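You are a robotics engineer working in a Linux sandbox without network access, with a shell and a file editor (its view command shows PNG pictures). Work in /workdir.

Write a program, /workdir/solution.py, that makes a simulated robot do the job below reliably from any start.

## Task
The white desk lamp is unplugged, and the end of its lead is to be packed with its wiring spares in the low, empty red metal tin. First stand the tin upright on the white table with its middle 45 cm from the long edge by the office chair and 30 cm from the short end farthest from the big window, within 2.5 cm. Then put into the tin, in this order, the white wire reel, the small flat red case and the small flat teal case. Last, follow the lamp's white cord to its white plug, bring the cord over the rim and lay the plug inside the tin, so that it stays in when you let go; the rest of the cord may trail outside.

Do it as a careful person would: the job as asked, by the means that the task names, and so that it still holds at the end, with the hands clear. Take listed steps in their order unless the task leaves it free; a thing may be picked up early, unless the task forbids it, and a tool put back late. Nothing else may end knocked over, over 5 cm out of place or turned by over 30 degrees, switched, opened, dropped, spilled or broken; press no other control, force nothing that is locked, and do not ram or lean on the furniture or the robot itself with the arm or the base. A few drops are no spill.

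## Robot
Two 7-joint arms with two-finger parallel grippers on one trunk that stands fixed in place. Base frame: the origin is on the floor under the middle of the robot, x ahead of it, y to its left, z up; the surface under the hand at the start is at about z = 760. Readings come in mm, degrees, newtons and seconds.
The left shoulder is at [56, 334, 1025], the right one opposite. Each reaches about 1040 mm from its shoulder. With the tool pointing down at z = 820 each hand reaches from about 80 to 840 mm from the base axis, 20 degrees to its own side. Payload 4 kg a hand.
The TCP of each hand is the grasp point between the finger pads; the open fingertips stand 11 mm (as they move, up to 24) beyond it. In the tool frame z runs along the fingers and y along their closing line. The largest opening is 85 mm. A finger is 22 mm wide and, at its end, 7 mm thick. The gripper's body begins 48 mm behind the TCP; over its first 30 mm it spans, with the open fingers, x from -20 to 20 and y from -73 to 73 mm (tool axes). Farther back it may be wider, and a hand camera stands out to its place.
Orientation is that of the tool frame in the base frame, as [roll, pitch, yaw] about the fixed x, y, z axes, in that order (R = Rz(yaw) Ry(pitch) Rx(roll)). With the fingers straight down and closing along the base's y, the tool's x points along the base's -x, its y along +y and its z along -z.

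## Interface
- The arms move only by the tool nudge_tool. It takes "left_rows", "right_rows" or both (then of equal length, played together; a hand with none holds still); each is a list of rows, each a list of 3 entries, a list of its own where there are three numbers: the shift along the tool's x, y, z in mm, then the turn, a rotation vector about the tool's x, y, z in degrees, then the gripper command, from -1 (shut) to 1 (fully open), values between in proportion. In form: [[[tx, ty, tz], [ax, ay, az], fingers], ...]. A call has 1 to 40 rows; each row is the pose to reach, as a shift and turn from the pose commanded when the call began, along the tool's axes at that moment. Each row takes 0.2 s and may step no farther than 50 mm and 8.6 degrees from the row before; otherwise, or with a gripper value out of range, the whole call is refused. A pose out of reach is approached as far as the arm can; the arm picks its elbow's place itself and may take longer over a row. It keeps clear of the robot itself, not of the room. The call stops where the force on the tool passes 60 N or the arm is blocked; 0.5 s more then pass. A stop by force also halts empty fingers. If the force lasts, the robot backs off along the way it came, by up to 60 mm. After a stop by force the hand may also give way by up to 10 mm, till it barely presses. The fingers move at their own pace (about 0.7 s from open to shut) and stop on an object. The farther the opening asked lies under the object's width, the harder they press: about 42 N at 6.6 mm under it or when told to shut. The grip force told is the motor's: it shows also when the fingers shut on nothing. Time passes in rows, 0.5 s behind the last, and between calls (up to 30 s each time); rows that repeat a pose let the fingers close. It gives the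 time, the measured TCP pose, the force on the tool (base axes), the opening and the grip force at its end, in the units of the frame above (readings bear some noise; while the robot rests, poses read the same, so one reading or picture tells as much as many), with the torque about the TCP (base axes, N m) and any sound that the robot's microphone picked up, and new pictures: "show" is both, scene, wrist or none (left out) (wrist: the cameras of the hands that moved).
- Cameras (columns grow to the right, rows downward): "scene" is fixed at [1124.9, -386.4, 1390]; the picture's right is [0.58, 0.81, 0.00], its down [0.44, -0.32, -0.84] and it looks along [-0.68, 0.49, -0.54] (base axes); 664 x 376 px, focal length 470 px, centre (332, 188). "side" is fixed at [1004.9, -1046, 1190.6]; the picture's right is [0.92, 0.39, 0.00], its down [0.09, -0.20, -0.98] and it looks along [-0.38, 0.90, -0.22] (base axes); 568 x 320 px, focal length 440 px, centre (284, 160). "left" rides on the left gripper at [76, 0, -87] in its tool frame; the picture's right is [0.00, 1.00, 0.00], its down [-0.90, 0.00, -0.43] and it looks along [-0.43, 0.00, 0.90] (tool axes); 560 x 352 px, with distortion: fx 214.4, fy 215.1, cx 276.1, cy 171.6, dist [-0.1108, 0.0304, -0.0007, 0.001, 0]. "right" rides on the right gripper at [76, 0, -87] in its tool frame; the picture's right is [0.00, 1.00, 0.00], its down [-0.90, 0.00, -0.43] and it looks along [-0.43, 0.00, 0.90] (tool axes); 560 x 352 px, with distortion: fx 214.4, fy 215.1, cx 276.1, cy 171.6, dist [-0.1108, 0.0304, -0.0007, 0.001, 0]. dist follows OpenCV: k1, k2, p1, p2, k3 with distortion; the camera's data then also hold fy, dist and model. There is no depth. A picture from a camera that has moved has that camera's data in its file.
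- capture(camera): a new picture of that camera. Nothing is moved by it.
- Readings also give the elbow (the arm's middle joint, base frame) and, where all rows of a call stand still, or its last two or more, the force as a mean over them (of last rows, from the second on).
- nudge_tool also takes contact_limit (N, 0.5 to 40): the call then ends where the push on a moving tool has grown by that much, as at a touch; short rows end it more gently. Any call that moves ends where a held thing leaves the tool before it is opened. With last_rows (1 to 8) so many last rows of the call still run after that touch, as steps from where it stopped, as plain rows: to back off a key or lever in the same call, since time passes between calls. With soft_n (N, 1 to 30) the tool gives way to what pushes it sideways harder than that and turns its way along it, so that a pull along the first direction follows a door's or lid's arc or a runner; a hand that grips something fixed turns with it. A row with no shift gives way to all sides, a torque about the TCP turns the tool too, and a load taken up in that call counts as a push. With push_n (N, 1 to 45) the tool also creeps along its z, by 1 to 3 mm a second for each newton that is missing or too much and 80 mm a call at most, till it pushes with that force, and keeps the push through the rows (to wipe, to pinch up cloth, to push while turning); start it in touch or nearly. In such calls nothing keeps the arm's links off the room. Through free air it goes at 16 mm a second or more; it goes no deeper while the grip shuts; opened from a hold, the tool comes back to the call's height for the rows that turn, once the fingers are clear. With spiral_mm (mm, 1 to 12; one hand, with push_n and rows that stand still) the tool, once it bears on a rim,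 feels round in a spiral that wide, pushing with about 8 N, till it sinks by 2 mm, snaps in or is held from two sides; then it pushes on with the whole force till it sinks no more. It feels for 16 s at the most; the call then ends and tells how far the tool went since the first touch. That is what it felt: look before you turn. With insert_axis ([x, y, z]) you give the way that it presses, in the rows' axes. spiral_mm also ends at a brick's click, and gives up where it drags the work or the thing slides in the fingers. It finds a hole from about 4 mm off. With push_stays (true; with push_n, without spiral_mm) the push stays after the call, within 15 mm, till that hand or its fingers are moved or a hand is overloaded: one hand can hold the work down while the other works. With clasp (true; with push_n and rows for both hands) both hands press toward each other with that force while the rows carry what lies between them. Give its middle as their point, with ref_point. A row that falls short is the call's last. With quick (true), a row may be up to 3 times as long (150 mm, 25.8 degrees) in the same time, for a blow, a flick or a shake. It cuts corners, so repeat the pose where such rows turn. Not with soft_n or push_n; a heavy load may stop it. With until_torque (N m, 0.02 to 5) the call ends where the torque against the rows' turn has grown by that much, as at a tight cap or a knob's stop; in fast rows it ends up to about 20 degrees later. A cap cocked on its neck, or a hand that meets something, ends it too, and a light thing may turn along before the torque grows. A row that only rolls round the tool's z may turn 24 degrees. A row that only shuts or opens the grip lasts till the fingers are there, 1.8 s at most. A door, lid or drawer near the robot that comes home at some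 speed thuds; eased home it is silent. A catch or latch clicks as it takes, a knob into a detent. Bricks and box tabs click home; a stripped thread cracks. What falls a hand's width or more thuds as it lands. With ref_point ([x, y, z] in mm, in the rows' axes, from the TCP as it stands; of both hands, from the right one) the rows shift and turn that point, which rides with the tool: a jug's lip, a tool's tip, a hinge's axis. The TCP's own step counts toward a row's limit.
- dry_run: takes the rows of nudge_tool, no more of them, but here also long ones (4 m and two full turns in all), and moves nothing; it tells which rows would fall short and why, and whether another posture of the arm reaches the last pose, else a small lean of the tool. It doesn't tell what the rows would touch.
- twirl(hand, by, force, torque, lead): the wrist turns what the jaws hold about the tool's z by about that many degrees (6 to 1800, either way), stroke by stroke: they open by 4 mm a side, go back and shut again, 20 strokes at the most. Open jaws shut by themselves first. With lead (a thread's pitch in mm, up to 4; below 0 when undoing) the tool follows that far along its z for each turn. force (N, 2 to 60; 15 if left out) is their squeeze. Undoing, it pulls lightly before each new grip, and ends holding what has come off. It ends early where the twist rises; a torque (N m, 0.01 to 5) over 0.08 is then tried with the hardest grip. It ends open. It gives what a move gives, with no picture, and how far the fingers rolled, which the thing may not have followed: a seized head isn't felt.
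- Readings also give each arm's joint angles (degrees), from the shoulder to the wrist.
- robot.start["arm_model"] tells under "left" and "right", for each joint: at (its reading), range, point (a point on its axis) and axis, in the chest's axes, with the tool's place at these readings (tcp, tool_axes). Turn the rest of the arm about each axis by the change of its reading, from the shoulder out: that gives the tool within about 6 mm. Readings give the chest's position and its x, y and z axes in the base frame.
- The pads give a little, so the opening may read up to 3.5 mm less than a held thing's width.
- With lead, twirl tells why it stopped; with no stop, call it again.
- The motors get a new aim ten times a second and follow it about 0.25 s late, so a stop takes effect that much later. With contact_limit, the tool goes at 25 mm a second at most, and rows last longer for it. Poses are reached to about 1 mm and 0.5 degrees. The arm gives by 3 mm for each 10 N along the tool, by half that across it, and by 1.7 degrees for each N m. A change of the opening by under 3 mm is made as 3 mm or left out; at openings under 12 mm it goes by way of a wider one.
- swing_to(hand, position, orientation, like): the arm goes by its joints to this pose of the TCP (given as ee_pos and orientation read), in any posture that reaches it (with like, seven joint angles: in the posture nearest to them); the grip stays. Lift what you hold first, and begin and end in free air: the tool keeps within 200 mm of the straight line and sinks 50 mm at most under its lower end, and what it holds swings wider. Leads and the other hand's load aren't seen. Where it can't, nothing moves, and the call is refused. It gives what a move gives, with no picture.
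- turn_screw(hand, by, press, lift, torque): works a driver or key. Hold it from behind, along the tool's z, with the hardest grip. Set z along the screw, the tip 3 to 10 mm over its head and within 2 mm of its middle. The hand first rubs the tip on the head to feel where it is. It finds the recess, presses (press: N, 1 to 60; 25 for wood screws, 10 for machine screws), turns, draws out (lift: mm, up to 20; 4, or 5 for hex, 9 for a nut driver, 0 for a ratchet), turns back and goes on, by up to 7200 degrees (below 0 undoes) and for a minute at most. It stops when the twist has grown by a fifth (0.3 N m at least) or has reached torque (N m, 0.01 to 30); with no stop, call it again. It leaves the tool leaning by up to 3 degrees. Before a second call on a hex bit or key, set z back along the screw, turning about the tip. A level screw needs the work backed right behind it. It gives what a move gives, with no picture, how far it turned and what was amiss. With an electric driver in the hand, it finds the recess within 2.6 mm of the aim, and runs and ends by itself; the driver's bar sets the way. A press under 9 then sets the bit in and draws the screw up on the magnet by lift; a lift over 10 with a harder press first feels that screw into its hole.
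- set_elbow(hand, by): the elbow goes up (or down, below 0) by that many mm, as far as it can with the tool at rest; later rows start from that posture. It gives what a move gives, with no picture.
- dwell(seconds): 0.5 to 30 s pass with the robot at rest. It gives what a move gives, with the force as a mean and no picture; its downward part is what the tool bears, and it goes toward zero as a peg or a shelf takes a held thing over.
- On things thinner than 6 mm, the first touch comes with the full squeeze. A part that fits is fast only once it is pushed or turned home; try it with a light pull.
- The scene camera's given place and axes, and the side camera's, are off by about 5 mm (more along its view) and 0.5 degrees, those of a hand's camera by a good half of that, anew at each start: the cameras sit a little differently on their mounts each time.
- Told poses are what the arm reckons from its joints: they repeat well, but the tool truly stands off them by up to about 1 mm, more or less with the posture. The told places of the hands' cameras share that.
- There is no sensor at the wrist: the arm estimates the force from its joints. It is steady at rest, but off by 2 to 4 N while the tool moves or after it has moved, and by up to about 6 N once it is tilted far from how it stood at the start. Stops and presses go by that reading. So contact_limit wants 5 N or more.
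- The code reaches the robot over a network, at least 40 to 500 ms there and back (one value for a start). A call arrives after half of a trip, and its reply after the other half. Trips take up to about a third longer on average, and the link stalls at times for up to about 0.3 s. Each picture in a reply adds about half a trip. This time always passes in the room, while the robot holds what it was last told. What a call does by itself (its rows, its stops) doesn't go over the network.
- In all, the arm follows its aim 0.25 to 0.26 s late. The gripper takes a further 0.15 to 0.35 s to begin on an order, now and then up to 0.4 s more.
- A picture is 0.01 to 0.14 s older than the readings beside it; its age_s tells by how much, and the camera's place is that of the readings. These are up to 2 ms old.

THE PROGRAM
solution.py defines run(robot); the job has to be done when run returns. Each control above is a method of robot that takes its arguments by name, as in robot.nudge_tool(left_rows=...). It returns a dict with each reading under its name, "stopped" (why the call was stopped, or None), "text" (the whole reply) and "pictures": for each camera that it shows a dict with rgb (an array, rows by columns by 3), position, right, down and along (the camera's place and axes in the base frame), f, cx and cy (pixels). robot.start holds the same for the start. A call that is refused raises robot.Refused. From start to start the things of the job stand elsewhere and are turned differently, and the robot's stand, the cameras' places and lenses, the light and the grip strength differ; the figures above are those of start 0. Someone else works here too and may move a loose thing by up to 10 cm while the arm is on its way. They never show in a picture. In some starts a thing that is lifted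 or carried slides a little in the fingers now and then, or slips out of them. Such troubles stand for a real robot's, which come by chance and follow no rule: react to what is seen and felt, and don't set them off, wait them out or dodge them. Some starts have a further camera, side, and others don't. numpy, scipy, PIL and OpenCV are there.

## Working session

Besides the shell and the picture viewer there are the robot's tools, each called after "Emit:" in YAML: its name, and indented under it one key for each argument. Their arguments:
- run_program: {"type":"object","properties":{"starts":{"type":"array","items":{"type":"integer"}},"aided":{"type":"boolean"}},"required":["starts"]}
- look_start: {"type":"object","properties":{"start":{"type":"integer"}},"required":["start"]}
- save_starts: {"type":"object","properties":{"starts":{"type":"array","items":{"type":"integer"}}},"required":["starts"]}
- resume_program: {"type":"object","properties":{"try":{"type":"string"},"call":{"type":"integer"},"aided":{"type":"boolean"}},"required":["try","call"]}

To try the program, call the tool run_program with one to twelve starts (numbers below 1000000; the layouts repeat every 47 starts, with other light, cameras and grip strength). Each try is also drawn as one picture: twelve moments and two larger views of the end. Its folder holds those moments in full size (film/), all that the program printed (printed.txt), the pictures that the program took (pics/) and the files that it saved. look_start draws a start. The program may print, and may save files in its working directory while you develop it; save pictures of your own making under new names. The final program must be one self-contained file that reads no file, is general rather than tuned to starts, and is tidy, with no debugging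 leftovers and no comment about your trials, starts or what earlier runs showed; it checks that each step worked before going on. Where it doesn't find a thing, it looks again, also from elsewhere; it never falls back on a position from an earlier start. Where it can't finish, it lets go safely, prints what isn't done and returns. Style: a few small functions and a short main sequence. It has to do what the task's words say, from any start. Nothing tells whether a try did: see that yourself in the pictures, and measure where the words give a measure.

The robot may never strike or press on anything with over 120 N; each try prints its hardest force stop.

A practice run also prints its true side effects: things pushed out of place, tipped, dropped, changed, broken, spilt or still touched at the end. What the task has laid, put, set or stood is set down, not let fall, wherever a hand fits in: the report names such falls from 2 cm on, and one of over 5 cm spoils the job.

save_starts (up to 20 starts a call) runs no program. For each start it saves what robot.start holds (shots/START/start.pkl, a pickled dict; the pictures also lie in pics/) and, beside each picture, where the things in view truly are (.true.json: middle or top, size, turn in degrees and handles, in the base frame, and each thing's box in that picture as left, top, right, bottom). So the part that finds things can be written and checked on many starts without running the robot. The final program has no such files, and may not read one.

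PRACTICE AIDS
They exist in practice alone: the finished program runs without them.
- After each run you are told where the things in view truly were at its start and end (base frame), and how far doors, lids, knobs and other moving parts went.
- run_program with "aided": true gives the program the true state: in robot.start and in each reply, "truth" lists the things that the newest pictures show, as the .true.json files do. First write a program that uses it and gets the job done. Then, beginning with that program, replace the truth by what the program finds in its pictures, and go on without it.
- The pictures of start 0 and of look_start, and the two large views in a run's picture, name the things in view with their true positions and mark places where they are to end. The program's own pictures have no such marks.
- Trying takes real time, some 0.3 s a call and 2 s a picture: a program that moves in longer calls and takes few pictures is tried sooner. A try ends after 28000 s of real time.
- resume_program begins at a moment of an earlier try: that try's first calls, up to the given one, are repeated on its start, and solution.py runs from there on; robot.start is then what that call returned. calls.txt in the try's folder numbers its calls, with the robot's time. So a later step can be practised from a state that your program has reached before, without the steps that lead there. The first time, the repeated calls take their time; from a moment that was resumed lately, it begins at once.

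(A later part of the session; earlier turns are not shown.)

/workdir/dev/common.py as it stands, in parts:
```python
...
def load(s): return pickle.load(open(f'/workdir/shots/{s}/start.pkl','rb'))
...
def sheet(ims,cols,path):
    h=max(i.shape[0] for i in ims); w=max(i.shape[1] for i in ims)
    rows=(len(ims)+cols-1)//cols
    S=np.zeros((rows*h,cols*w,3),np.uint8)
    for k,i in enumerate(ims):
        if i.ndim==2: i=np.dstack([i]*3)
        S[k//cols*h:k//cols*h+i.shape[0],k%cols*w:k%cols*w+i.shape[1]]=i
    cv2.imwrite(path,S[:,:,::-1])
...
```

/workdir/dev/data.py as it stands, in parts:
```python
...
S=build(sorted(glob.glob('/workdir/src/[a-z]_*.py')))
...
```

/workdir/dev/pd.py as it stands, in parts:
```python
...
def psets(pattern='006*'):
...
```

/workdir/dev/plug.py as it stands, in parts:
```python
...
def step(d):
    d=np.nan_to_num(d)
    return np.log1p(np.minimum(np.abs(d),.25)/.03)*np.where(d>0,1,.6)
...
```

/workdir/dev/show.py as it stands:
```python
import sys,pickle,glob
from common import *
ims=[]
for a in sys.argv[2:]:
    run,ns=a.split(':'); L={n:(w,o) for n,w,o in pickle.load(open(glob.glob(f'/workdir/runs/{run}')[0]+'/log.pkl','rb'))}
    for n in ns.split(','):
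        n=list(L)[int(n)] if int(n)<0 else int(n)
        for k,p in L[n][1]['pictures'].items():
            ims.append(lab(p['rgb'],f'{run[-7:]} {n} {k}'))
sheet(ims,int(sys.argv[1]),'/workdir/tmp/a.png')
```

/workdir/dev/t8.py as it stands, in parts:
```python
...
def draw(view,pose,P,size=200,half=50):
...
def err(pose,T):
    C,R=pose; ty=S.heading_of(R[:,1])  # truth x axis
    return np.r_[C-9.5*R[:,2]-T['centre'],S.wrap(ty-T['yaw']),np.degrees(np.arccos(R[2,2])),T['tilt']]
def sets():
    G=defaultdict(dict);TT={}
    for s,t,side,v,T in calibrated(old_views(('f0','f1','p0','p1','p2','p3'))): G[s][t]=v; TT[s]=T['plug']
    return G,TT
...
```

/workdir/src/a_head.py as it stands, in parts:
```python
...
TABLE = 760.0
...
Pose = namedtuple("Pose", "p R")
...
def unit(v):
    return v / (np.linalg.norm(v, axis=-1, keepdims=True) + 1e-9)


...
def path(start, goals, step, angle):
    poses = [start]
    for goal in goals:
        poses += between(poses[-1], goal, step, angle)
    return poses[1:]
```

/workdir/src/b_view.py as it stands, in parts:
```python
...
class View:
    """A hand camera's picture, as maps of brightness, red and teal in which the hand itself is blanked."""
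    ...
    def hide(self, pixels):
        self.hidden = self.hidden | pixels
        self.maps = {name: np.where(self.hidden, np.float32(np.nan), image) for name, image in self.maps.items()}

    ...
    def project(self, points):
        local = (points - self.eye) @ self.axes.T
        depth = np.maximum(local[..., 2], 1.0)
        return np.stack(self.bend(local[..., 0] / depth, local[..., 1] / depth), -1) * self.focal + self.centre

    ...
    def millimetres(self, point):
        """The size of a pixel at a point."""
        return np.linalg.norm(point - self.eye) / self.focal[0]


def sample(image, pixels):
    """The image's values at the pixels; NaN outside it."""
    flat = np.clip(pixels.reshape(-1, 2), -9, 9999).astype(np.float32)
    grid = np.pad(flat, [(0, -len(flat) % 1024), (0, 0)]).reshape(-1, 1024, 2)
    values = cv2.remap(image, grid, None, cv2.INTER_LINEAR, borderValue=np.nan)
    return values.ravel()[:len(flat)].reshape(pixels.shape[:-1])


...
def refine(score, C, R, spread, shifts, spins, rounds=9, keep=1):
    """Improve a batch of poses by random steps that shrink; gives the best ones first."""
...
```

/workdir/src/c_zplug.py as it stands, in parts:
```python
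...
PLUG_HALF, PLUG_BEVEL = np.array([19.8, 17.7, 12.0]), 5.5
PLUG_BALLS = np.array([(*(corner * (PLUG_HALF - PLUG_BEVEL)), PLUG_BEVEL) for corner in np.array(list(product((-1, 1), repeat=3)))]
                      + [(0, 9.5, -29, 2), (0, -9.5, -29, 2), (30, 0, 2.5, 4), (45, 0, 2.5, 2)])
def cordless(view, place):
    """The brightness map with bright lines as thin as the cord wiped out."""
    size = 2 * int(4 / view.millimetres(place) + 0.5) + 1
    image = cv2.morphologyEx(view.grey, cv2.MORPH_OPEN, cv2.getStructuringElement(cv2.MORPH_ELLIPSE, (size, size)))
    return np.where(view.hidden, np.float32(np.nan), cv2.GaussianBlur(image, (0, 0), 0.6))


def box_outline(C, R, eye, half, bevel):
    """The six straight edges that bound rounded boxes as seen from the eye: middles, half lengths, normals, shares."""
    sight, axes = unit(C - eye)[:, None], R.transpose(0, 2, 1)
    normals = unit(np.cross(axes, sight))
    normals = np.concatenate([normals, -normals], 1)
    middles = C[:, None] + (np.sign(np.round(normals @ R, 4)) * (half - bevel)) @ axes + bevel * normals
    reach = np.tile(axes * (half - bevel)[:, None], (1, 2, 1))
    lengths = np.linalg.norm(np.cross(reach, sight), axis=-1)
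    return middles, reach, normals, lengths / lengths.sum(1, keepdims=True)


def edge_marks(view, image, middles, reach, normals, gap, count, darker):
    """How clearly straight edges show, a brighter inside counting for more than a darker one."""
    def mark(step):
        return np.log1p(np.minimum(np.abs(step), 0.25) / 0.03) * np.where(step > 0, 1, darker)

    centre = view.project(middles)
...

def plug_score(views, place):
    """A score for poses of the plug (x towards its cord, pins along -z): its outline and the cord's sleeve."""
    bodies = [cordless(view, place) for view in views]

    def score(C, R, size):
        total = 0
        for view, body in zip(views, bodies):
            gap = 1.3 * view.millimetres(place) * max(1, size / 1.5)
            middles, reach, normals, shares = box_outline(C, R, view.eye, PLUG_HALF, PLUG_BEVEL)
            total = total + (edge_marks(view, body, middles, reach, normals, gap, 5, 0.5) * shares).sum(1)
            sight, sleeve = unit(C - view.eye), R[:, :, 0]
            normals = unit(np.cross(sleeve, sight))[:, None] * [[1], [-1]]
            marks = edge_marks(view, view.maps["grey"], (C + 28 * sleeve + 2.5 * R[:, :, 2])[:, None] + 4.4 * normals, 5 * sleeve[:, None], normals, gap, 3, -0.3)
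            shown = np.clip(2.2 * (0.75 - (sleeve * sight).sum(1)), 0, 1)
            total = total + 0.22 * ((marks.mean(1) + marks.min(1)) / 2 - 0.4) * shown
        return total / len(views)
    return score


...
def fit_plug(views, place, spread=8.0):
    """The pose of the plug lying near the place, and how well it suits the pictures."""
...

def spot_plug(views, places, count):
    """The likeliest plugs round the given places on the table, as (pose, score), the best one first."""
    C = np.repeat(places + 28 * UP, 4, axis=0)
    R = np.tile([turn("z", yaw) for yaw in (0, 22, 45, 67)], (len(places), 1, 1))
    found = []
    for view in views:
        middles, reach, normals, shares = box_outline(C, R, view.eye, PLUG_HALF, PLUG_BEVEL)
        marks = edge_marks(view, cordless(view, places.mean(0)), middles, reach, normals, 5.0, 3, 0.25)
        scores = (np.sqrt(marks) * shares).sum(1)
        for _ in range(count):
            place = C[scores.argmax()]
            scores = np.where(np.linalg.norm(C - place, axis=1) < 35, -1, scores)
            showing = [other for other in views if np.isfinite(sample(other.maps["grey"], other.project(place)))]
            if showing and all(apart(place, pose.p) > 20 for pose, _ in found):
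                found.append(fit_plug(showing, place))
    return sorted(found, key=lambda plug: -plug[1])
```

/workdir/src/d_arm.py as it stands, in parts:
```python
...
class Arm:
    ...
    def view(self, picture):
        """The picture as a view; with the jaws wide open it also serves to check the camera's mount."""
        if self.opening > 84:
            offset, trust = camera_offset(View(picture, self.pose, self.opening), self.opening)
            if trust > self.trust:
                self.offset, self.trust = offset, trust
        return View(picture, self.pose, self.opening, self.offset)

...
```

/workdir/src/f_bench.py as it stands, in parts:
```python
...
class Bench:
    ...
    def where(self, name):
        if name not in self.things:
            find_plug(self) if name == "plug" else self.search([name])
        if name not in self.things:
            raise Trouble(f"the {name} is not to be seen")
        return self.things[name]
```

```bash
cd /workdir/dev; python show.py 3 007_start3:96,98,100,102,106,110,113,118,120; cat pd.py t18.py common.py
```

```text
# plug data sets: (start, tag, views, truth dict)
from t8 import *
def psets(pattern='006*'):
    G=defaultdict(dict);TT={}
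    far=[];close=[]
    for s,t,side,v,T in calibrated(old_views(('f0','f1','p0','p2','p3'))): G[s][t]=v; TT[s]=T
    for s in sorted(G):
        far.append((s,'old',[G[s]['f1'],G[s]['f0']],TT[s])); close.append((s,'old',[G[s][t] for t in('p2','p3','p0')],TT[s]))
    for d in sorted(glob.glob('/workdir/runs/'+pattern)):
        TA={}; run=[]; last=None
        for s,(n,who),side,v,T in calibrated(new_views(os.path.basename(d))):
            TA={**TA,**T}
            kind='far' if 'cord_views' in who else 'close' if 'inspect_plug' in who else None
            run=run+[v] if kind==last else [v]; last=kind
            if kind=='far' and len(run)==2: far.append((s,n,run,TA)); last=None
            if kind=='close' and len(run)==3:
                c=np.array(TA['plug']['centre']); last=None
                if 'plug' in T and np.linalg.norm(run[-1].project(c)-[276,172])<90: close.append((s,n,run,TA))
    def uniq(L):
        out=[];seen=defaultdict(int)
        for x in L:
            k=(x[0],x[1]=='old',tuple(np.round(np.array(x[3]['plug']['centre'])/15)),tuple(np.round(np.array(x[3]['tin']['centre'])/50))); seen[k]+=1
            if seen[k]<=1: out.append(x)
        return out
    return uniq(far),uniq(close)
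def bench_of(s,T):
    b=S.Bench.__new__(S.Bench); b.table=table_of(s); b.packed=[]
    b.things={n:S.upright([*T[n]['centre'][:2],760],T[n]['yaw']+90) for n in('tin',*S.SPARES) if n in T}; return b
from pd import *
far,close=psets()
S.note=lambda *a:None
for s,n,V,T in close:
    b=bench_of(s,T); c=np.array(T['plug']['centre'])
    F=S.likely_plugs(b,V[-1:],c,130); pose,sc=S.fit_plug(V,F[0][0].p)
    print(s,n,round(S.apart(F[0][0].p,c)),round(F[0][1],2),'fit',err(pose,T['plug']),'pitch',round(np.degrees(np.arcsin(pose.R[2,0]))),round(sc,2))
import numpy as np, cv2, json, pickle, glob, os
def load(s): return pickle.load(open(f'/workdir/shots/{s}/start.pkl','rb'))
def truth(s):
    T={}
    for f in sorted(glob.glob(f'/workdir/shots/{s}/pics/*.true.json')):
        for t in json.load(open(f))['things']: T.setdefault(t['name'],t)
    return T
def sheet(ims,cols,path):
    h=max(i.shape[0] for i in ims); w=max(i.shape[1] for i in ims)
    rows=(len(ims)+cols-1)//cols
    S=np.zeros((rows*h,cols*w,3),np.uint8)
    for k,i in enumerate(ims):
        if i.ndim==2: i=np.dstack([i]*3)
        S[k//cols*h:k//cols*h+i.shape[0],k%cols*w:k%cols*w+i.shape[1]]=i
    cv2.imwrite(path,S[:,:,::-1])
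def lab(im,t):
    im=np.ascontiguousarray(im).copy(); cv2.putText(im,str(t),(4,18),0,0.6,(0,255,0),2); return im
def project(c,P):
    P=np.asarray(P,float); d=P-np.asarray(c['position'])
    z=d@np.asarray(c['along']); x=(d@np.asarray(c['right']))/z; y=(d@np.asarray(c['down']))/z
    if c.get('dist') is not None:
        k1,k2,p1,p2,k3=c['dist']; r=x*x+y*y; g=1+k1*r+k2*r*r+k3*r**3
        x,y=x*g+2*p1*x*y+p2*(r+2*x*x), y*g+p1*(r+2*y*y)+2*p2*x*y
    return np.stack([c['cx']+c['f']*x,c['cy']+c.get('fy',c['f'])*y],-1)
def ray(c,px):
    px=np.asarray(px,float)
    x0=(px[...,0]-c['cx'])/c['f']; y0=(px[...,1]-c['cy'])/c.get('fy',c['f']); x,y=x0,y0
    if c.get('dist') is not None:
        k1,k2,p1,p2,k3=c['dist']
        for _ in range(20):
            r=x*x+y*y; g=1+k1*r+k2*r*r+k3*r**3
            x,y=(x0-2*p1*x*y-p2*(r+2*x*x))/g,(y0-p1*(r+2*y*y)-2*p2*x*y)/g
    return x[...,None]*np.asarray(c['right'])+y[...,None]*np.asarray(c['down'])+np.asarray(c['along'])
def onz(c,px,z):
    d=ray(c,px); p=np.asarray(c['position']); return p+d*((z-p[2])/d[...,2])[...,None]
U=np.array([1,-1,0])/2**.5; V=np.array([1,1,0])/2**.5; Z=np.array([0,0,1.])
def rect(c,corner,z=760,u=(-100,1000),v=(-100,1100),s=2):
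    uu,vv=np.meshgrid(np.arange(u[0],u[1],s),np.arange(v[1],v[0],-s))
    P=np.array([corner[0],corner[1],z])+uu[...,None]*U+vv[...,None]*V
    m=project(c,P).astype(np.float32)
    m[((P-c['position'])@c['along'])<=0]=-10
    return cv2.remap(c['rgb'],m[...,0],m[...,1],cv2.INTER_LINEAR)
def tri(obs):
    A=np.zeros((3,3));b=np.zeros(3)
    for c,px,off in obs:
        d=ray(c,px);d/=np.linalg.norm(d);M=np.eye(3)-np.outer(d,d);A+=M;b+=M@(np.asarray(c['position'])-off)
    return np.linalg.solve(A,b)
def corner_of(s):
    T=truth(s)
    if 'art table top' in T: return np.array(T['art table top']['top'])-919*U-300*V
    return None
def T2B(corner,p):
    p=np.asarray(p,float); return np.array([corner[0],corner[1],0])+p[...,0:1]*U+p[...,1:2]*V+p[...,2:3]*Z
def drawbox(im,c,corner,b,col=(0,255,0),k=1):
    P=np.array([[b[0][i],b[1][j],b[2][l]] for i in (0,1) for j in (0,1) for l in (0,1)],float)
    q=project(c,T2B(corner,P))*k
    for i in range(8):
        for j in range(i):
            if bin(i^j).count('1')==1: cv2.line(im,tuple(int(x) for x in q[i]),tuple(int(x) for x in q[j]),col,1,cv2.LINE_AA)
def crop(c,P,half=40,size=400):
    q=project(c,P); k=size/(2*half)
    M=np.array([[k,0,size/2-k*q[0]],[0,k,size/2-k*q[1]]])
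    return cv2.warpAffine(c['rgb'],M,(size,size),flags=cv2.INTER_CUBIC),M
```

View /workdir/tmp/a.png

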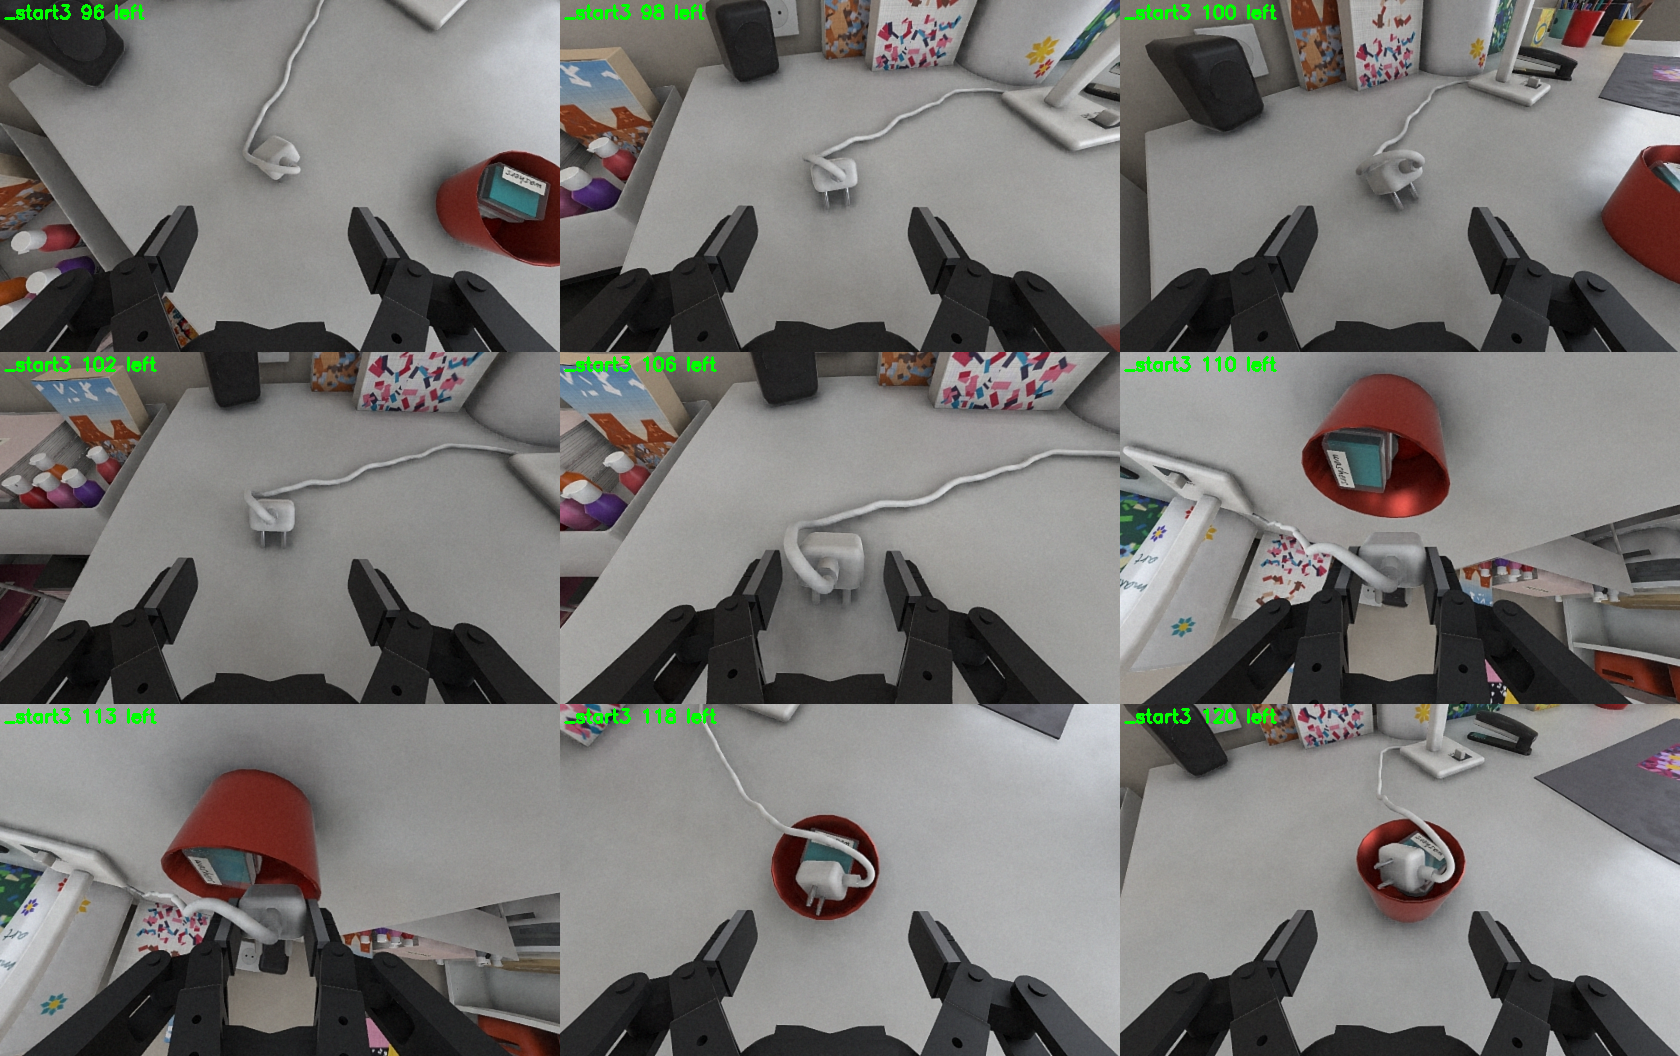

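```bash
cd /workdir/dev; cat t8.py data.py | head -90; cat > t19.py <<'E'
from pd import *
from multiprocessing import Pool
S.note=lambda *a:None
far,close=psets('00[6-9]*')
def job(k):
    s,n,V,T=close[k]
    c=np.array(T['plug']['centre'])
    pose,sc=S.fit_plug(V,c+[4,-4,8])
    return s,n,err(pose,T['plug']),'pitch',round(np.degrees(np.arcsin(pose.R[2,0]))),'up',round(pose.R[2,2],1),round(sc,2)
if __name__=='__main__':
    with Pool(4) as p:
        for r in p.map(job,range(len(close))): print(*r)
E
nproc; time python t19.py
```

```text
from data import *
from t4 import calibrated
from collections import defaultdict
from common import crop
np.set_printoptions(precision=1,suppress=True,linewidth=200)
def draw(view,pose,P,size=200,half=50):
    q=view.project(P); k=size/(2*half/view.millimetres(P)); M=np.array([[k,0,size/2-k*q[0]],[0,k,size/2-k*q[1]]])
    im=cv2.warpAffine(view.picture['rgb'],M,(size,size),flags=cv2.INTER_CUBIC)
    g=im.astype(float); lo,hi=np.percentile(g,[3,99.7]); lo=max(lo,hi-150); im=np.clip((g-lo)/(hi-lo)*255,0,255).astype(np.uint8)
    if pose is None: return im
    f=lambda X:tuple((M@np.r_[view.project(X),1]).astype(int).tolist()); C,R=pose
    mid,al,n,w=S.box_outline(C[None],R[None],view.eye,S.PLUG_HALF,S.PLUG_BEVEL)
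    for m,a in zip(mid[0],al[0]): cv2.line(im,f(m-a),f(m+a),(0,255,0),1,cv2.LINE_AA)
    cv2.line(im,f(C+R[:,0]*20+2.5*R[:,2]),f(C+R[:,0]*33+2.5*R[:,2]),(255,0,0),2)
    for y in(-9.5,9.5): cv2.line(im,f(C+R@[0,y,-12]),f(C+R@[0,y,-31]),(0,0,255),1)
    return im
def err(pose,T):
    C,R=pose; ty=S.heading_of(R[:,1])  # truth x axis
    return np.r_[C-9.5*R[:,2]-T['centre'],S.wrap(ty-T['yaw']),np.degrees(np.arccos(R[2,2])),T['tilt']]
def sets():
    G=defaultdict(dict);TT={}
    for s,t,side,v,T in calibrated(old_views(('f0','f1','p0','p1','p2','p3'))): G[s][t]=v; TT[s]=T['plug']
    return G,TT
if __name__=='__main__':
    G,TT=sets(); ims=[]; rng=np.random.default_rng(0)
    for s in sorted(G):
        views=[G[s][t] for t in('p0','p2','p3')]; P=np.array(TT[s]['centre'])+[0,0,7]
        t0=time.time(); pose,sc,(C,R,scs)=S.fit_plug(views,P+rng.normal(size=3)*4)
        other=max([x for x,r in zip(scs,R) if r[:,0]@R[0][:,0]<.8]+[0])
        print(s,err(pose,TT[s]),'pitch',round(np.degrees(np.arcsin(pose.R[2,0]))),'roll',round(np.degrees(np.arcsin(pose.R[2,1]))),'foot',S.plug_foot(C[:1],R[:1]),round(sc,2),round(sc-other,2),round(time.time()-t0,1))
        ims+=[lab(draw(v,pose,P),s) for v in views]
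    sheet(ims,9,'../tmp/a.png')
import sys,os,glob,pickle,importlib.util,numpy as np,cv2,time
from common import sheet,lab,truth,load
def build(parts):
    src=''.join(open(f).read() for f in parts); m=type(sys)('S'); exec(compile(src,'S','exec'),m.__dict__); return m
S=build(sorted(glob.glob('/workdir/src/[a-z]_*.py')))
from lib0 import CORN,U,V
NAMES={"scrap tin":"tin","wire reel":"reel","clip case":"red case","washer case":"teal case","desk lamp plug":"plug"}
def table_of(s): 
    c=CORN[s%47]; return S.upright(np.array([220,35,760])+c[0]*U+c[1]*V,-45)
def pose_of(o,side): return S.Pose(np.array(o[side+'_ee_pos']),S.turn('xyz',*o[side+'_orientation']))
def tool_of(pic):
    A=np.array([pic['right'],pic['down'],pic['along']]); c,s=np.cos(np.radians(25.5)),np.sin(np.radians(25.5))
    B=np.array([[0,1,0],[-c,0,-s],[-s,0,c]]); R=A.T@B; return S.Pose(np.array(pic['position'])-R@S.CAMERA,R)
def old_views(tags=('sR','sL','f0','f1')):
    for d in sorted(glob.glob('/workdir/runs/003_*')):
        s=int(d.split('start')[1]); L=dict(pickle.load(open(d+'/log.pkl','rb')))
        T={NAMES[k]:v for k,v in truth(s).items() if k in NAMES}
        for t in tags:
            if t in L:
                T={**T,**{NAMES[x['name']]:x for x in L[t].get('truth') or [] if x['name'] in NAMES}}
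                for side,pic in L[t]['pictures'].items():
                    if side in('left','right'): yield s,t,side,pic,pose_of(L[t],side),85,T
def new_views(pattern):
    for d in sorted(glob.glob('/workdir/runs/'+pattern)):
        if not os.path.exists(d+'/log.pkl'): continue
        s=int(d.split('start')[1].split('_')[0]); W={}
        for l in open(d+'/notes.txt'):
            f=l.split()
            if ' w ' in l and f[0].isdigit(): W[int(f[0])]=(f[2],float(f[f.index('w')+1]))
        for n,who,o in pickle.load(open(d+'/log.pkl','rb')):
            T={NAMES[t['name']]:t for t in o.get('truth') or [] if t['name'] in NAMES}
            for side,pic in o['pictures'].items():
                if side in('left','right'):
                    w=[v[1] for k,v in W.items() if k<=n and v[0]==side[0]]
                    yield s,(n,who),side,pic,tool_of(pic),(w[-1] if w else 85),T
2
0 old [ 1.  -0.2  0.4  0.9 17.4 21. ] pitch -17 up 1.0 1.65
1 old [-2.9 -1.  -1.2 -7.8 22.6 44. ] pitch -23 up 0.9 2.49
2 old [ 3.1 -1.3  2.7 -3.9  7.2  2. ] pitch 7 up 1.0 2.59
3 old [ 3.4  1.3 -2.8 -0.5 42.5 43. ] pitch 42 up 0.7 2.27
4 old [ 3.  -0.3 -0.5 -3.1  6.6  2. ] pitch 7 up 1.0 2.51
6 old [ 1.8  0.2 -1.6  0.6  6.3  1. ] pitch 6 up 1.0 1.93
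7 old [ 0.1 -0.3  1.4 -0.2  7.5 10. ] pitch -7 up 1.0 2.19
9 old [ 2.5  0.6 -0.3 -2.   3.5  8. ] pitch 4 up 1.0 2.44
10 old [ 0.2 -1.1  1.4 -2.7 30.1 30. ] pitch -30 up 0.9 1.94
12 old [-2.4 -1.2  3.7  6.6  3.6  1. ] pitch 3 up 1.0 1.96
13 old [ 0.1 -1.3  0.6  0.7  1.7  1. ] pitch -2 up 1.0 2.08
14 old [ 2.5 -0.6  1.  -0.9 41.4 44. ] pitch 41 up 0.7 2.05
0 104 [-18.8  10.5  -1.   28.2  14.2  21. ] pitch -14 up 1.0 1.22
19 42 [ 1.1 -0.4  1.2 -1.   1.9  4. ] pitch -2 up 1.0 1.81
19 60 [-0.4 -0.8  1.6  1.3 15.3 14. ] pitch -15 up 1.0 2.18
19 200 [ 1.3 -1.4 -0.7 -1.3  7.9 14. ] pitch -8 up 1.0 2.15
3 85 [ 2.8  0.4 -1.2  0.8 43.4 43. ] pitch 43 up 0.7 2.3
3 103 [   9.1   10.2   14.5 -176.6  140.4   44. ] pitch 40 up -0.8 1.63
0 16 [ 1.1 -0.5  1.6 -1.1 20.  21. ] pitch -20 up 0.9 1.78
0 113 [ -0.5   6.8  -1.5 -16.9   5.7  54. ] pitch -6 up 1.0 1.78
19 37 [ 3.2 -1.   1.6  0.5  2.7  7. ] pitch 3 up 1.0 1.98
19 156 [ 2.3 -0.2  1.1 -2.3  4.7 10. ] pitch -5 up 1.0 2.18
2 51 [ 2.4 -2.   2.3 -5.4  8.6  2. ] pitch 9 up 1.0 1.85
2 61 [ 12.9 -10.4   0.4  -4.1   4.8   2. ] pitch 5 up 1.0 1.33
2 75 [ 3.4 -0.2 -0.2  0.5  2.1  2. ] pitch 2 up 1.0 2.32
3 100 [  11.4    8.5   13.2 -176.2  139.7   45. ] pitch 40 up -0.8 1.61
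real	0m47.330s
user	0m49.778s
sys	0m2.078s
```

```bash
cd /workdir; python - <<'E'
import re
p='src/c_zplug.py'; s=open(p).read()
s=s.replace('''def plug_score(views, place):
    """A score for poses of the plug (x towards its cord, pins along -z): its outline and the cord's sleeve."""''','''def pin_marks(view, C, R, gap):
    """How clearly the two pins show as thin lines, where the plug's body doesn't hide them."""
    points = np.array(list(product([0], (-9.5, 9.5), (-18, -23, -28))))
    eye = ((view.eye - C)[:, None] @ R)
    through = points + eye * (-PLUG_HALF[2] - points[:, 2:]) / np.maximum(eye[..., 2:], 1)
    shown = np.clip((np.abs(through) - PLUG_HALF)[..., :2].max(-1) / 3, 0, 1)
    middles, across = C[:, None] + points @ R.transpose(0, 2, 1), (3 + gap) * unit(np.cross(R[:, :, 2], C - view.eye))[:, None]
    left, middle, right = (sample(view.maps["grey"], view.project(middles + side * across)) for side in (-1, 0, 1))
    ridge = np.maximum(np.minimum(left, right) - middle, 0.5 * (middle - np.maximum(left, right)))
    return (np.nan_to_num(np.log1p(np.clip(ridge, 0, 0.2) / 0.03) - 0.4) * shown).mean(1)


def plug_score(views, place):
    """A score for poses of the plug (x towards its cord, pins along -z): its outline, pins and the cord's sleeve."""''')
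s=s.replace('''- 0.4) * shown
        return total / len(views)''','''- 0.4) * shown + 0.4 * pin_marks(view, C, R, gap)
        return total / len(views)''')
open(p,'w').write(s)
E
cd dev; cat > t19.py <<'E'
from pd import *
from multiprocessing import Pool
S.note=lambda *a:None
if not os.path.exists('/workdir/tmp/sets.pkl') or 'new' in sys.argv:
    far,close=psets('0[0-9][0-9]_*' if 0 else '00[6-9]*')
    pk=lambda L:[(s,n,[(v.picture,tuple(v.tool),v.eye,v.hidden) for v in V],T) for s,n,V,T in L]
    pickle.dump((pk(far),pk(close)),open('/workdir/tmp/sets.pkl','wb'))
def unpk(L):
    out=[]
    for s,n,V,T in L:
        W=[]
        for pic,tool,eye,hid in V:
            v=S.View(pic,S.Pose(*tool),85); v.eye=eye; v.hide(hid); W.append(v)
        out.append((s,n,W,T))
    return out
far,close=map(unpk,pickle.load(open('/workdir/tmp/sets.pkl','rb')))
def job(k):
    s,n,V,T=close[k]
    c=np.array(T['plug']['centre'])
    pose,sc=S.fit_plug(V,c+[4,-4,8])
    print(s,n,err(pose,T['plug']),'pitch',round(np.degrees(np.arcsin(pose.R[2,0]))),'up',round(pose.R[2,2],1),round(sc,2))
    return [lab(draw(v,pose,c+[0,0,7],160),f'{s}/{n}') for v in V]
if __name__=='__main__':
    sheet(sum([job(k) for k in range(len(close))],[]),12,'../tmp/a.png')
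E
time python t19.py
```

```text
0 old [ 0.9 -0.3  0.9  0.4 18.1 21. ] pitch -18 up 1.0 1.63
1 old [-2.9 -1.4  1.3 -8.  28.4 44. ] pitch -27 up 0.9 2.48
2 old [ 3.8 -1.6  2.1 -5.   9.8  2. ] pitch 10 up 1.0 2.63
3 old [ 3.7  1.  -2.7  0.6 42.7 43. ] pitch 42 up 0.7 2.64
4 old [ 3.  -0.3 -0.4 -3.   6.7  2. ] pitch 7 up 1.0 2.56
6 old [ 1.9  0.2 -1.6  0.7  6.2  1. ] pitch 6 up 1.0 1.92
7 old [ 0.1 -0.5  1.6 -0.2  7.4 10. ] pitch -7 up 1.0 2.21
9 old [ 2.6  0.6 -0.3 -1.5  4.2  8. ] pitch 4 up 1.0 2.44
10 old [-0.4 -0.9  1.6  0.1 33.  30. ] pitch -33 up 0.8 1.94
12 old [ 1.6 -1.4  2.5 -4.8 10.5  1. ] pitch -10 up 1.0 1.96
13 old [ 1.6 -1.1 -0.6 -2.7  4.7  1. ] pitch -4 up 1.0 2.09
14 old [ 1.1 -0.7  2.6 -1.8 40.9 44. ] pitch 41 up 0.8 2.33
0 104 [-25.2  11.4  -3.4 -74.7  33.3  21. ] pitch -33 up 0.8 1.26
19 42 [ 0.7 -0.5  1.2 -1.3  4.8  4. ] pitch -5 up 1.0 1.82
19 60 [-0.5 -0.7  1.7  1.3 16.3 14. ] pitch -16 up 1.0 2.18
19 200 [ 1.  -1.6 -0.1 -1.5  7.6 14. ] pitch -8 up 1.0 2.15
3 85 [ 2.4  0.2 -0.8  2.4 43.6 43. ] pitch 43 up 0.7 2.57
3 103 [   1.    -0.8    3.8 -179.7   40.3   44. ] pitch -40 up 0.8 1.7
0 16 [ 1.1 -0.4  1.4 -0.8 18.8 21. ] pitch -19 up 0.9 1.75
0 113 [ -0.6   6.7  -1.4 -16.7   6.5  54. ] pitch -6 up 1.0 1.78
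19 37 [ 3.1 -1.1  1.7  0.3  2.3  7. ] pitch 2 up 1.0 1.98
19 156 [ 1.4 -0.1  1.7  0.3 11.  10. ] pitch -11 up 1.0 2.19
2 51 [ 2.3 -1.8  2.3 -4.   7.7  2. ] pitch 8 up 1.0 1.85
2 61 [ 14.4 -11.3  -1.6  -5.    9.6   2. ] pitch 10 up 1.0 1.36
2 75 [ 2.5 -0.1  2.6  0.9  0.6  2. ] pitch 0 up 1.0 2.39
3 100 [ 0.9 -0.7  1.7  1.8 47.8 45. ] pitch 48 up 0.7 1.75
real	1m0.287s
user	0m58.806s
sys	0m1.827s
```

View /workdir/tmp/a.png

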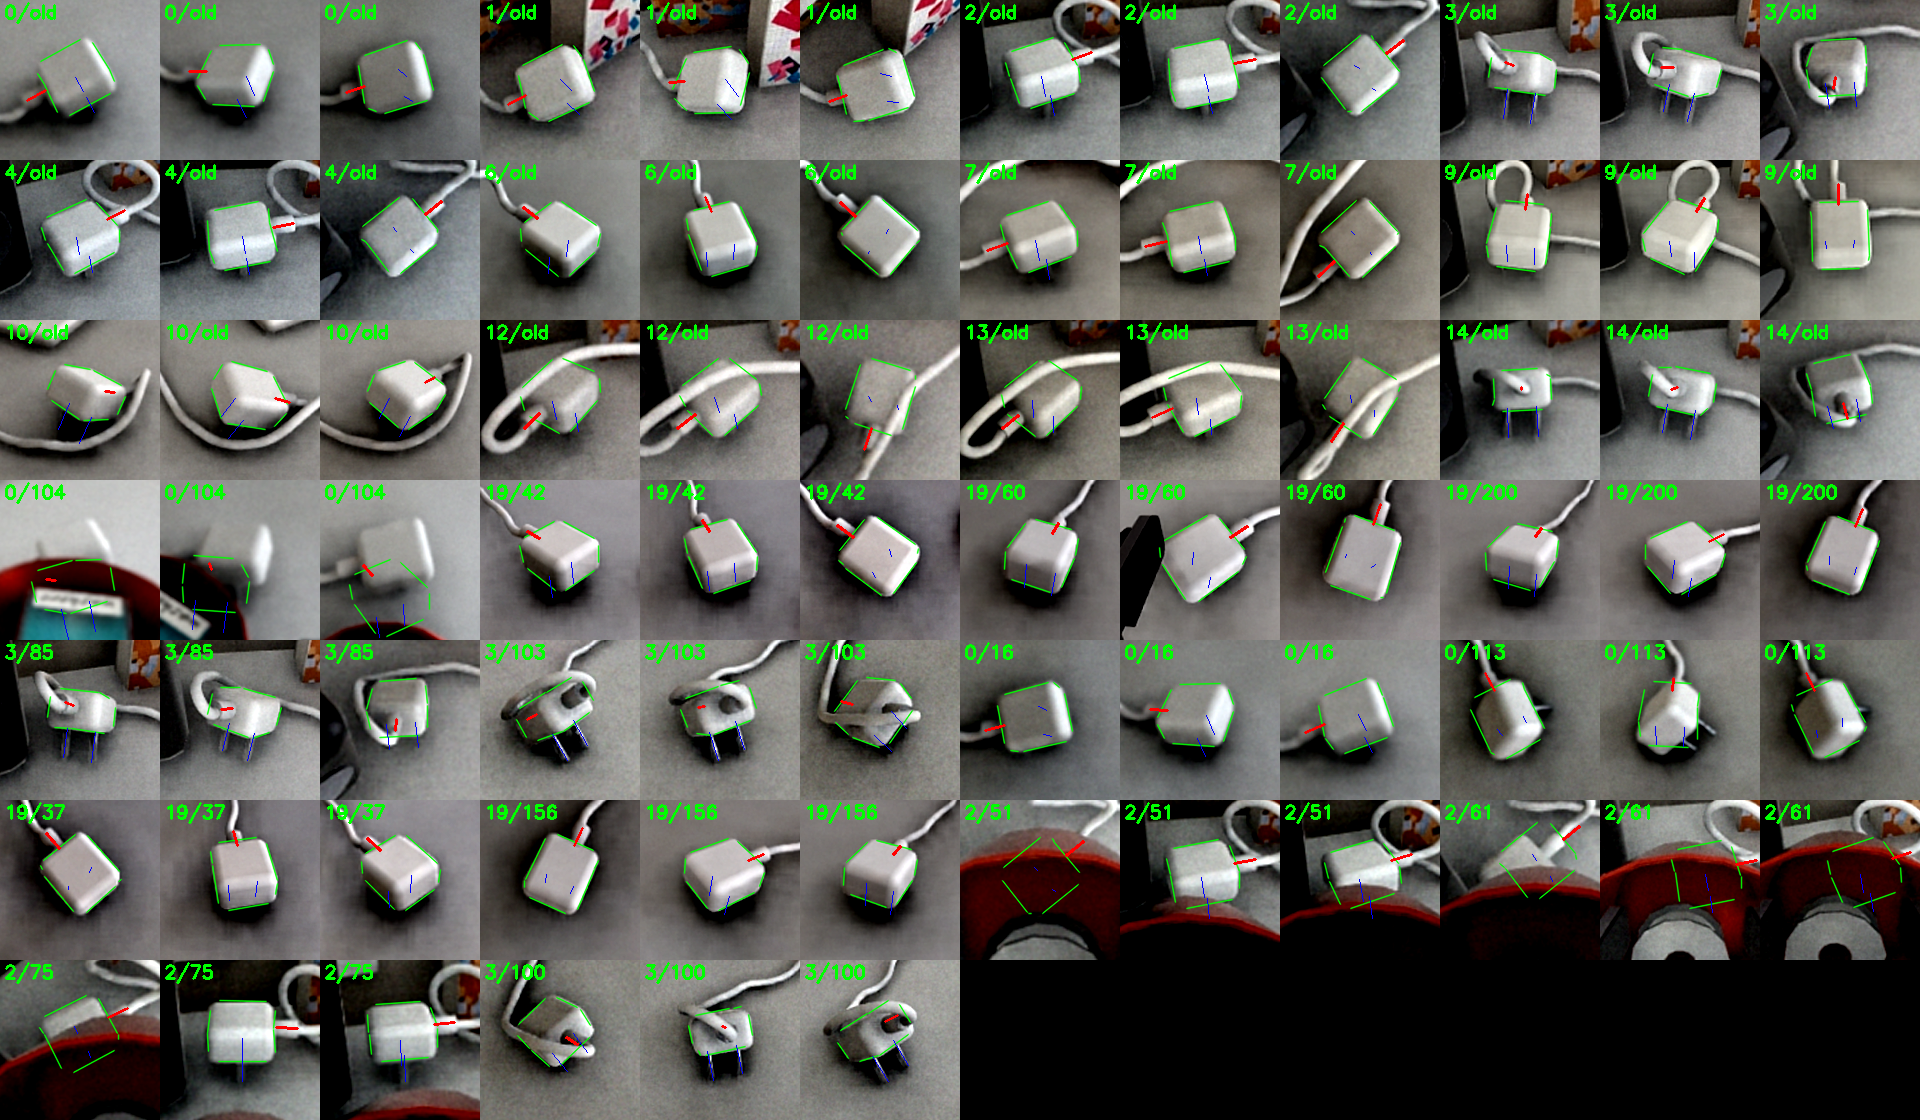

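```bash
cd /workdir; python - <<'E'
p='src/c_zplug.py'; s=open(p).read()
a=s.index('def plug_score'); b=s.index('def spot_plug')
s=s[:a]+'''def sleeve_marks(view, C, R, gap):
    """How clearly the cord's sleeve shows: bright against the table, but also shaded in front of the plug."""
    sight, sleeve = unit(C - view.eye), R[:, :, 0]
    away, normals = (sleeve * sight).sum(1), unit(np.cross(sleeve, sight))[:, None] * [[1], [-1]]
    middles = (C + 28 * sleeve + 2.5 * R[:, :, 2])[:, None] + 4.4 * normals
    darker = np.where(away < -0.7, 0.7, -0.3)
    marks = edge_marks(view, view.maps["grey"], middles, 5 * sleeve[:, None], normals, gap, 3, darker)
    return ((marks.mean(1) + marks.min(1)) / 2 - 0.4) * np.clip(2.2 * (0.75 - away), 0, 1)


def plug_score(views, place):
    """A score for poses of the plug (x towards its cord, pins along -z), by its outline, sleeve and pins."""
    bodies = [cordless(view, place) for view in views]

    def score(C, R, size):
        total = 0
        for view, body in zip(views, bodies):
            gap = 1.3 * view.millimetres(place) * max(1, size / 1.5)
            middles, reach, normals, shares = box_outline(C, R, view.eye)
            outline = (edge_marks(view, body, middles, reach, normals, gap, 5, 0.5) * shares).sum(1)
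            total = total + outline + 0.22 * sleeve_marks(view, C, R, gap) + 0.4 * pin_marks(view, C, R, gap)
        return total / len(views)
    return score


def plug_foot(C, R):
    """The height of the plug's lowest point over the table."""
    return (C[:, 2:] + R[:, 2] @ PLUG_BALLS[:, :3].T - PLUG_BALLS[:, 3]).min(1) - TABLE


def resting(C, R):
    """A bonus for poses in which the plug can lie on the table, most likely on its pins."""
    foot = plug_foot(C, R)
    askew = 0.3 * np.minimum(np.abs(R[:, 2, 1]), 0.25) + 0.12 * (R[:, 2, 2] < -0.2) + np.maximum(-R[:, 2, 0] - 0.55, 0)
    return 0.08 - 0.03 * np.maximum(-foot - 2, 0) - 0.015 * np.maximum(foot - 2, 0) - askew


def fit_plug(views, place, on_table=True):
    """The pose of the plug near the place, and how well it suits the pictures."""
    looks, random = plug_score(views, place), np.random.default_rng(0)

    def score(C, R, size):
        return looks(C, R, size) + on_table * resting(C, R)

    angles = random.uniform(-1, 1, (8000, 3)) * [180, 50, 120]
    angles[:4000 * on_table, 2] = 0
    R = Rotation.from_euler("ZYX", angles, degrees=True).as_matrix()
    C = place + 8 * random.normal(size=(8000, 3))
    C[:, 2] -= on_table * plug_foot(C, R)
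    best = np.argsort(-score(C, R, 4.5))[:200]
    C, R, _ = refine(score, C[best], R[best], 4, np.eye(3), np.eye(3), 10, 12)
    C, R = np.repeat(C[:8], 8, 0), (R[:8, None] @ Rotation.create_group("D4").as_matrix()).reshape(-1, 3, 3)
    C, R, scores = refine(score, C, R, 2, np.eye(3), np.eye(3), 12, 24)
    return Pose(C[0], R[0]), scores[0]


'''+s[b:]
s=s.replace('''def box_outline(C, R, eye, half, bevel):
    """The six straight edges that bound rounded boxes as seen from the eye: middles, half lengths, normals, shares."""
    sight, axes = unit(C - eye)[:, None], R.transpose(0, 2, 1)''','''def box_outline(C, R, eye):
    """The six straight edges that bound the plug's body as seen from the eye: middles, half lengths, normals, shares."""
    sight, axes, core = unit(C - eye)[:, None], R.transpose(0, 2, 1), PLUG_HALF - PLUG_BEVEL''')
s=s.replace('(half - bevel)) @ axes + bevel * normals','core) @ axes + PLUG_BEVEL * normals').replace('axes * (half - bevel)[:, None]','axes * core[:, None]')
s=s.replace('box_outline(C, R, view.eye, PLUG_HALF, PLUG_BEVEL)','box_outline(C, R, view.eye)')
s=s.replace('''        return np.log1p(np.minimum(np.abs(step), 0.25) / 0.03) * np.where(step > 0, 1, darker)
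''','''        return np.log1p(np.minimum(np.abs(step), 0.25) / 0.03) * np.where(step.T > 0, 1, darker).T
''')
open(p,'w').write(s)
E
cd dev; sed -i 's/view.eye,S.PLUG_HALF,S.PLUG_BEVEL)/view.eye)/' t8.py; time python t19.py
```

```text
0 old [ 0.9 -0.4  0.9  0.7 17.7 21. ] pitch -18 up 1.0 1.63
1 old [ 2.2  0.9 -0.1  3.3 40.4 44. ] pitch -23 up 0.8 2.49
2 old [ 2.8 -0.3  2.7 -3.5  4.7  2. ] pitch 4 up 1.0 2.64
3 old [ 3.7  1.1 -2.9  0.6 42.9 43. ] pitch 42 up 0.7 2.65
4 old [ 3.  -0.3 -0.4 -2.9  6.9  2. ] pitch 7 up 1.0 2.56
6 old [ 1.2  1.  -1.   1.   8.1  1. ] pitch 7 up 1.0 1.93
7 old [ 0.1 -0.5  1.7 -0.3  7.9 10. ] pitch -8 up 1.0 2.22
9 old [ 2.9  0.7 -0.6 -1.9  4.4  8. ] pitch 4 up 1.0 2.44
10 old [-0.8 -0.7  2.   0.4 32.5 30. ] pitch -32 up 0.8 1.94
12 old [-2.2 -1.   3.5  6.4  4.3  1. ] pitch 3 up 1.0 1.97
13 old [ 1.8 -1.  -1.  -2.1  4.6  1. ] pitch -4 up 1.0 2.09
14 old [ 2.9  0.4  1.  -2.2 43.7 44. ] pitch 44 up 0.7 2.43
0 104 [-34.8   8.7  -4.4  95.1  50.2  21. ] pitch 49 up 0.6 1.57
19 42 [ 0.8 -0.6  1.1 -1.3  5.   4. ] pitch -5 up 1.0 1.83
19 60 [-0.4 -0.8  1.5  1.  15.  14. ] pitch -15 up 1.0 2.18
19 200 [ 1.2 -1.5 -0.3 -1.6  7.3 14. ] pitch -7 up 1.0 2.15
3 85 [ 2.1  0.  -0.2  2.2 43.6 43. ] pitch 43 up 0.7 2.58
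3 103 [ 0.7 -1.   2.8  0.4 43.6 44. ] pitch 43 up 0.7 2.02
0 16 [ 1.1 -0.5  1.5 -1.1 19.3 21. ] pitch -19 up 0.9 1.75
0 113 [ 1.1  0.3  2.  -8.4 55.  54. ] pitch -12 up 0.6 2.12
19 37 [ 3.3 -0.9  1.4  0.6  3.   7. ] pitch 3 up 1.0 1.98
19 156 [ 1.2 -0.4  1.8  0.9 11.  10. ] pitch -11 up 1.0 2.19
2 51 [ 2.4 -1.8  2.3 -5.8  8.3  2. ] pitch 8 up 1.0 1.84
2 61 [  5.9  -1.3  -5.5 -75.5  52.7   2. ] pitch 52 up 0.6 1.49
2 75 [ 0.5 -1.7  2.4 -7.8 61.4  2. ] pitch 3 up 0.5 2.48
3 100 [ 1.4 -0.4  0.2  1.6 42.9 45. ] pitch 43 up 0.7 2.0
real	0m17.768s
user	0m17.591s
sys	0m0.558s
```

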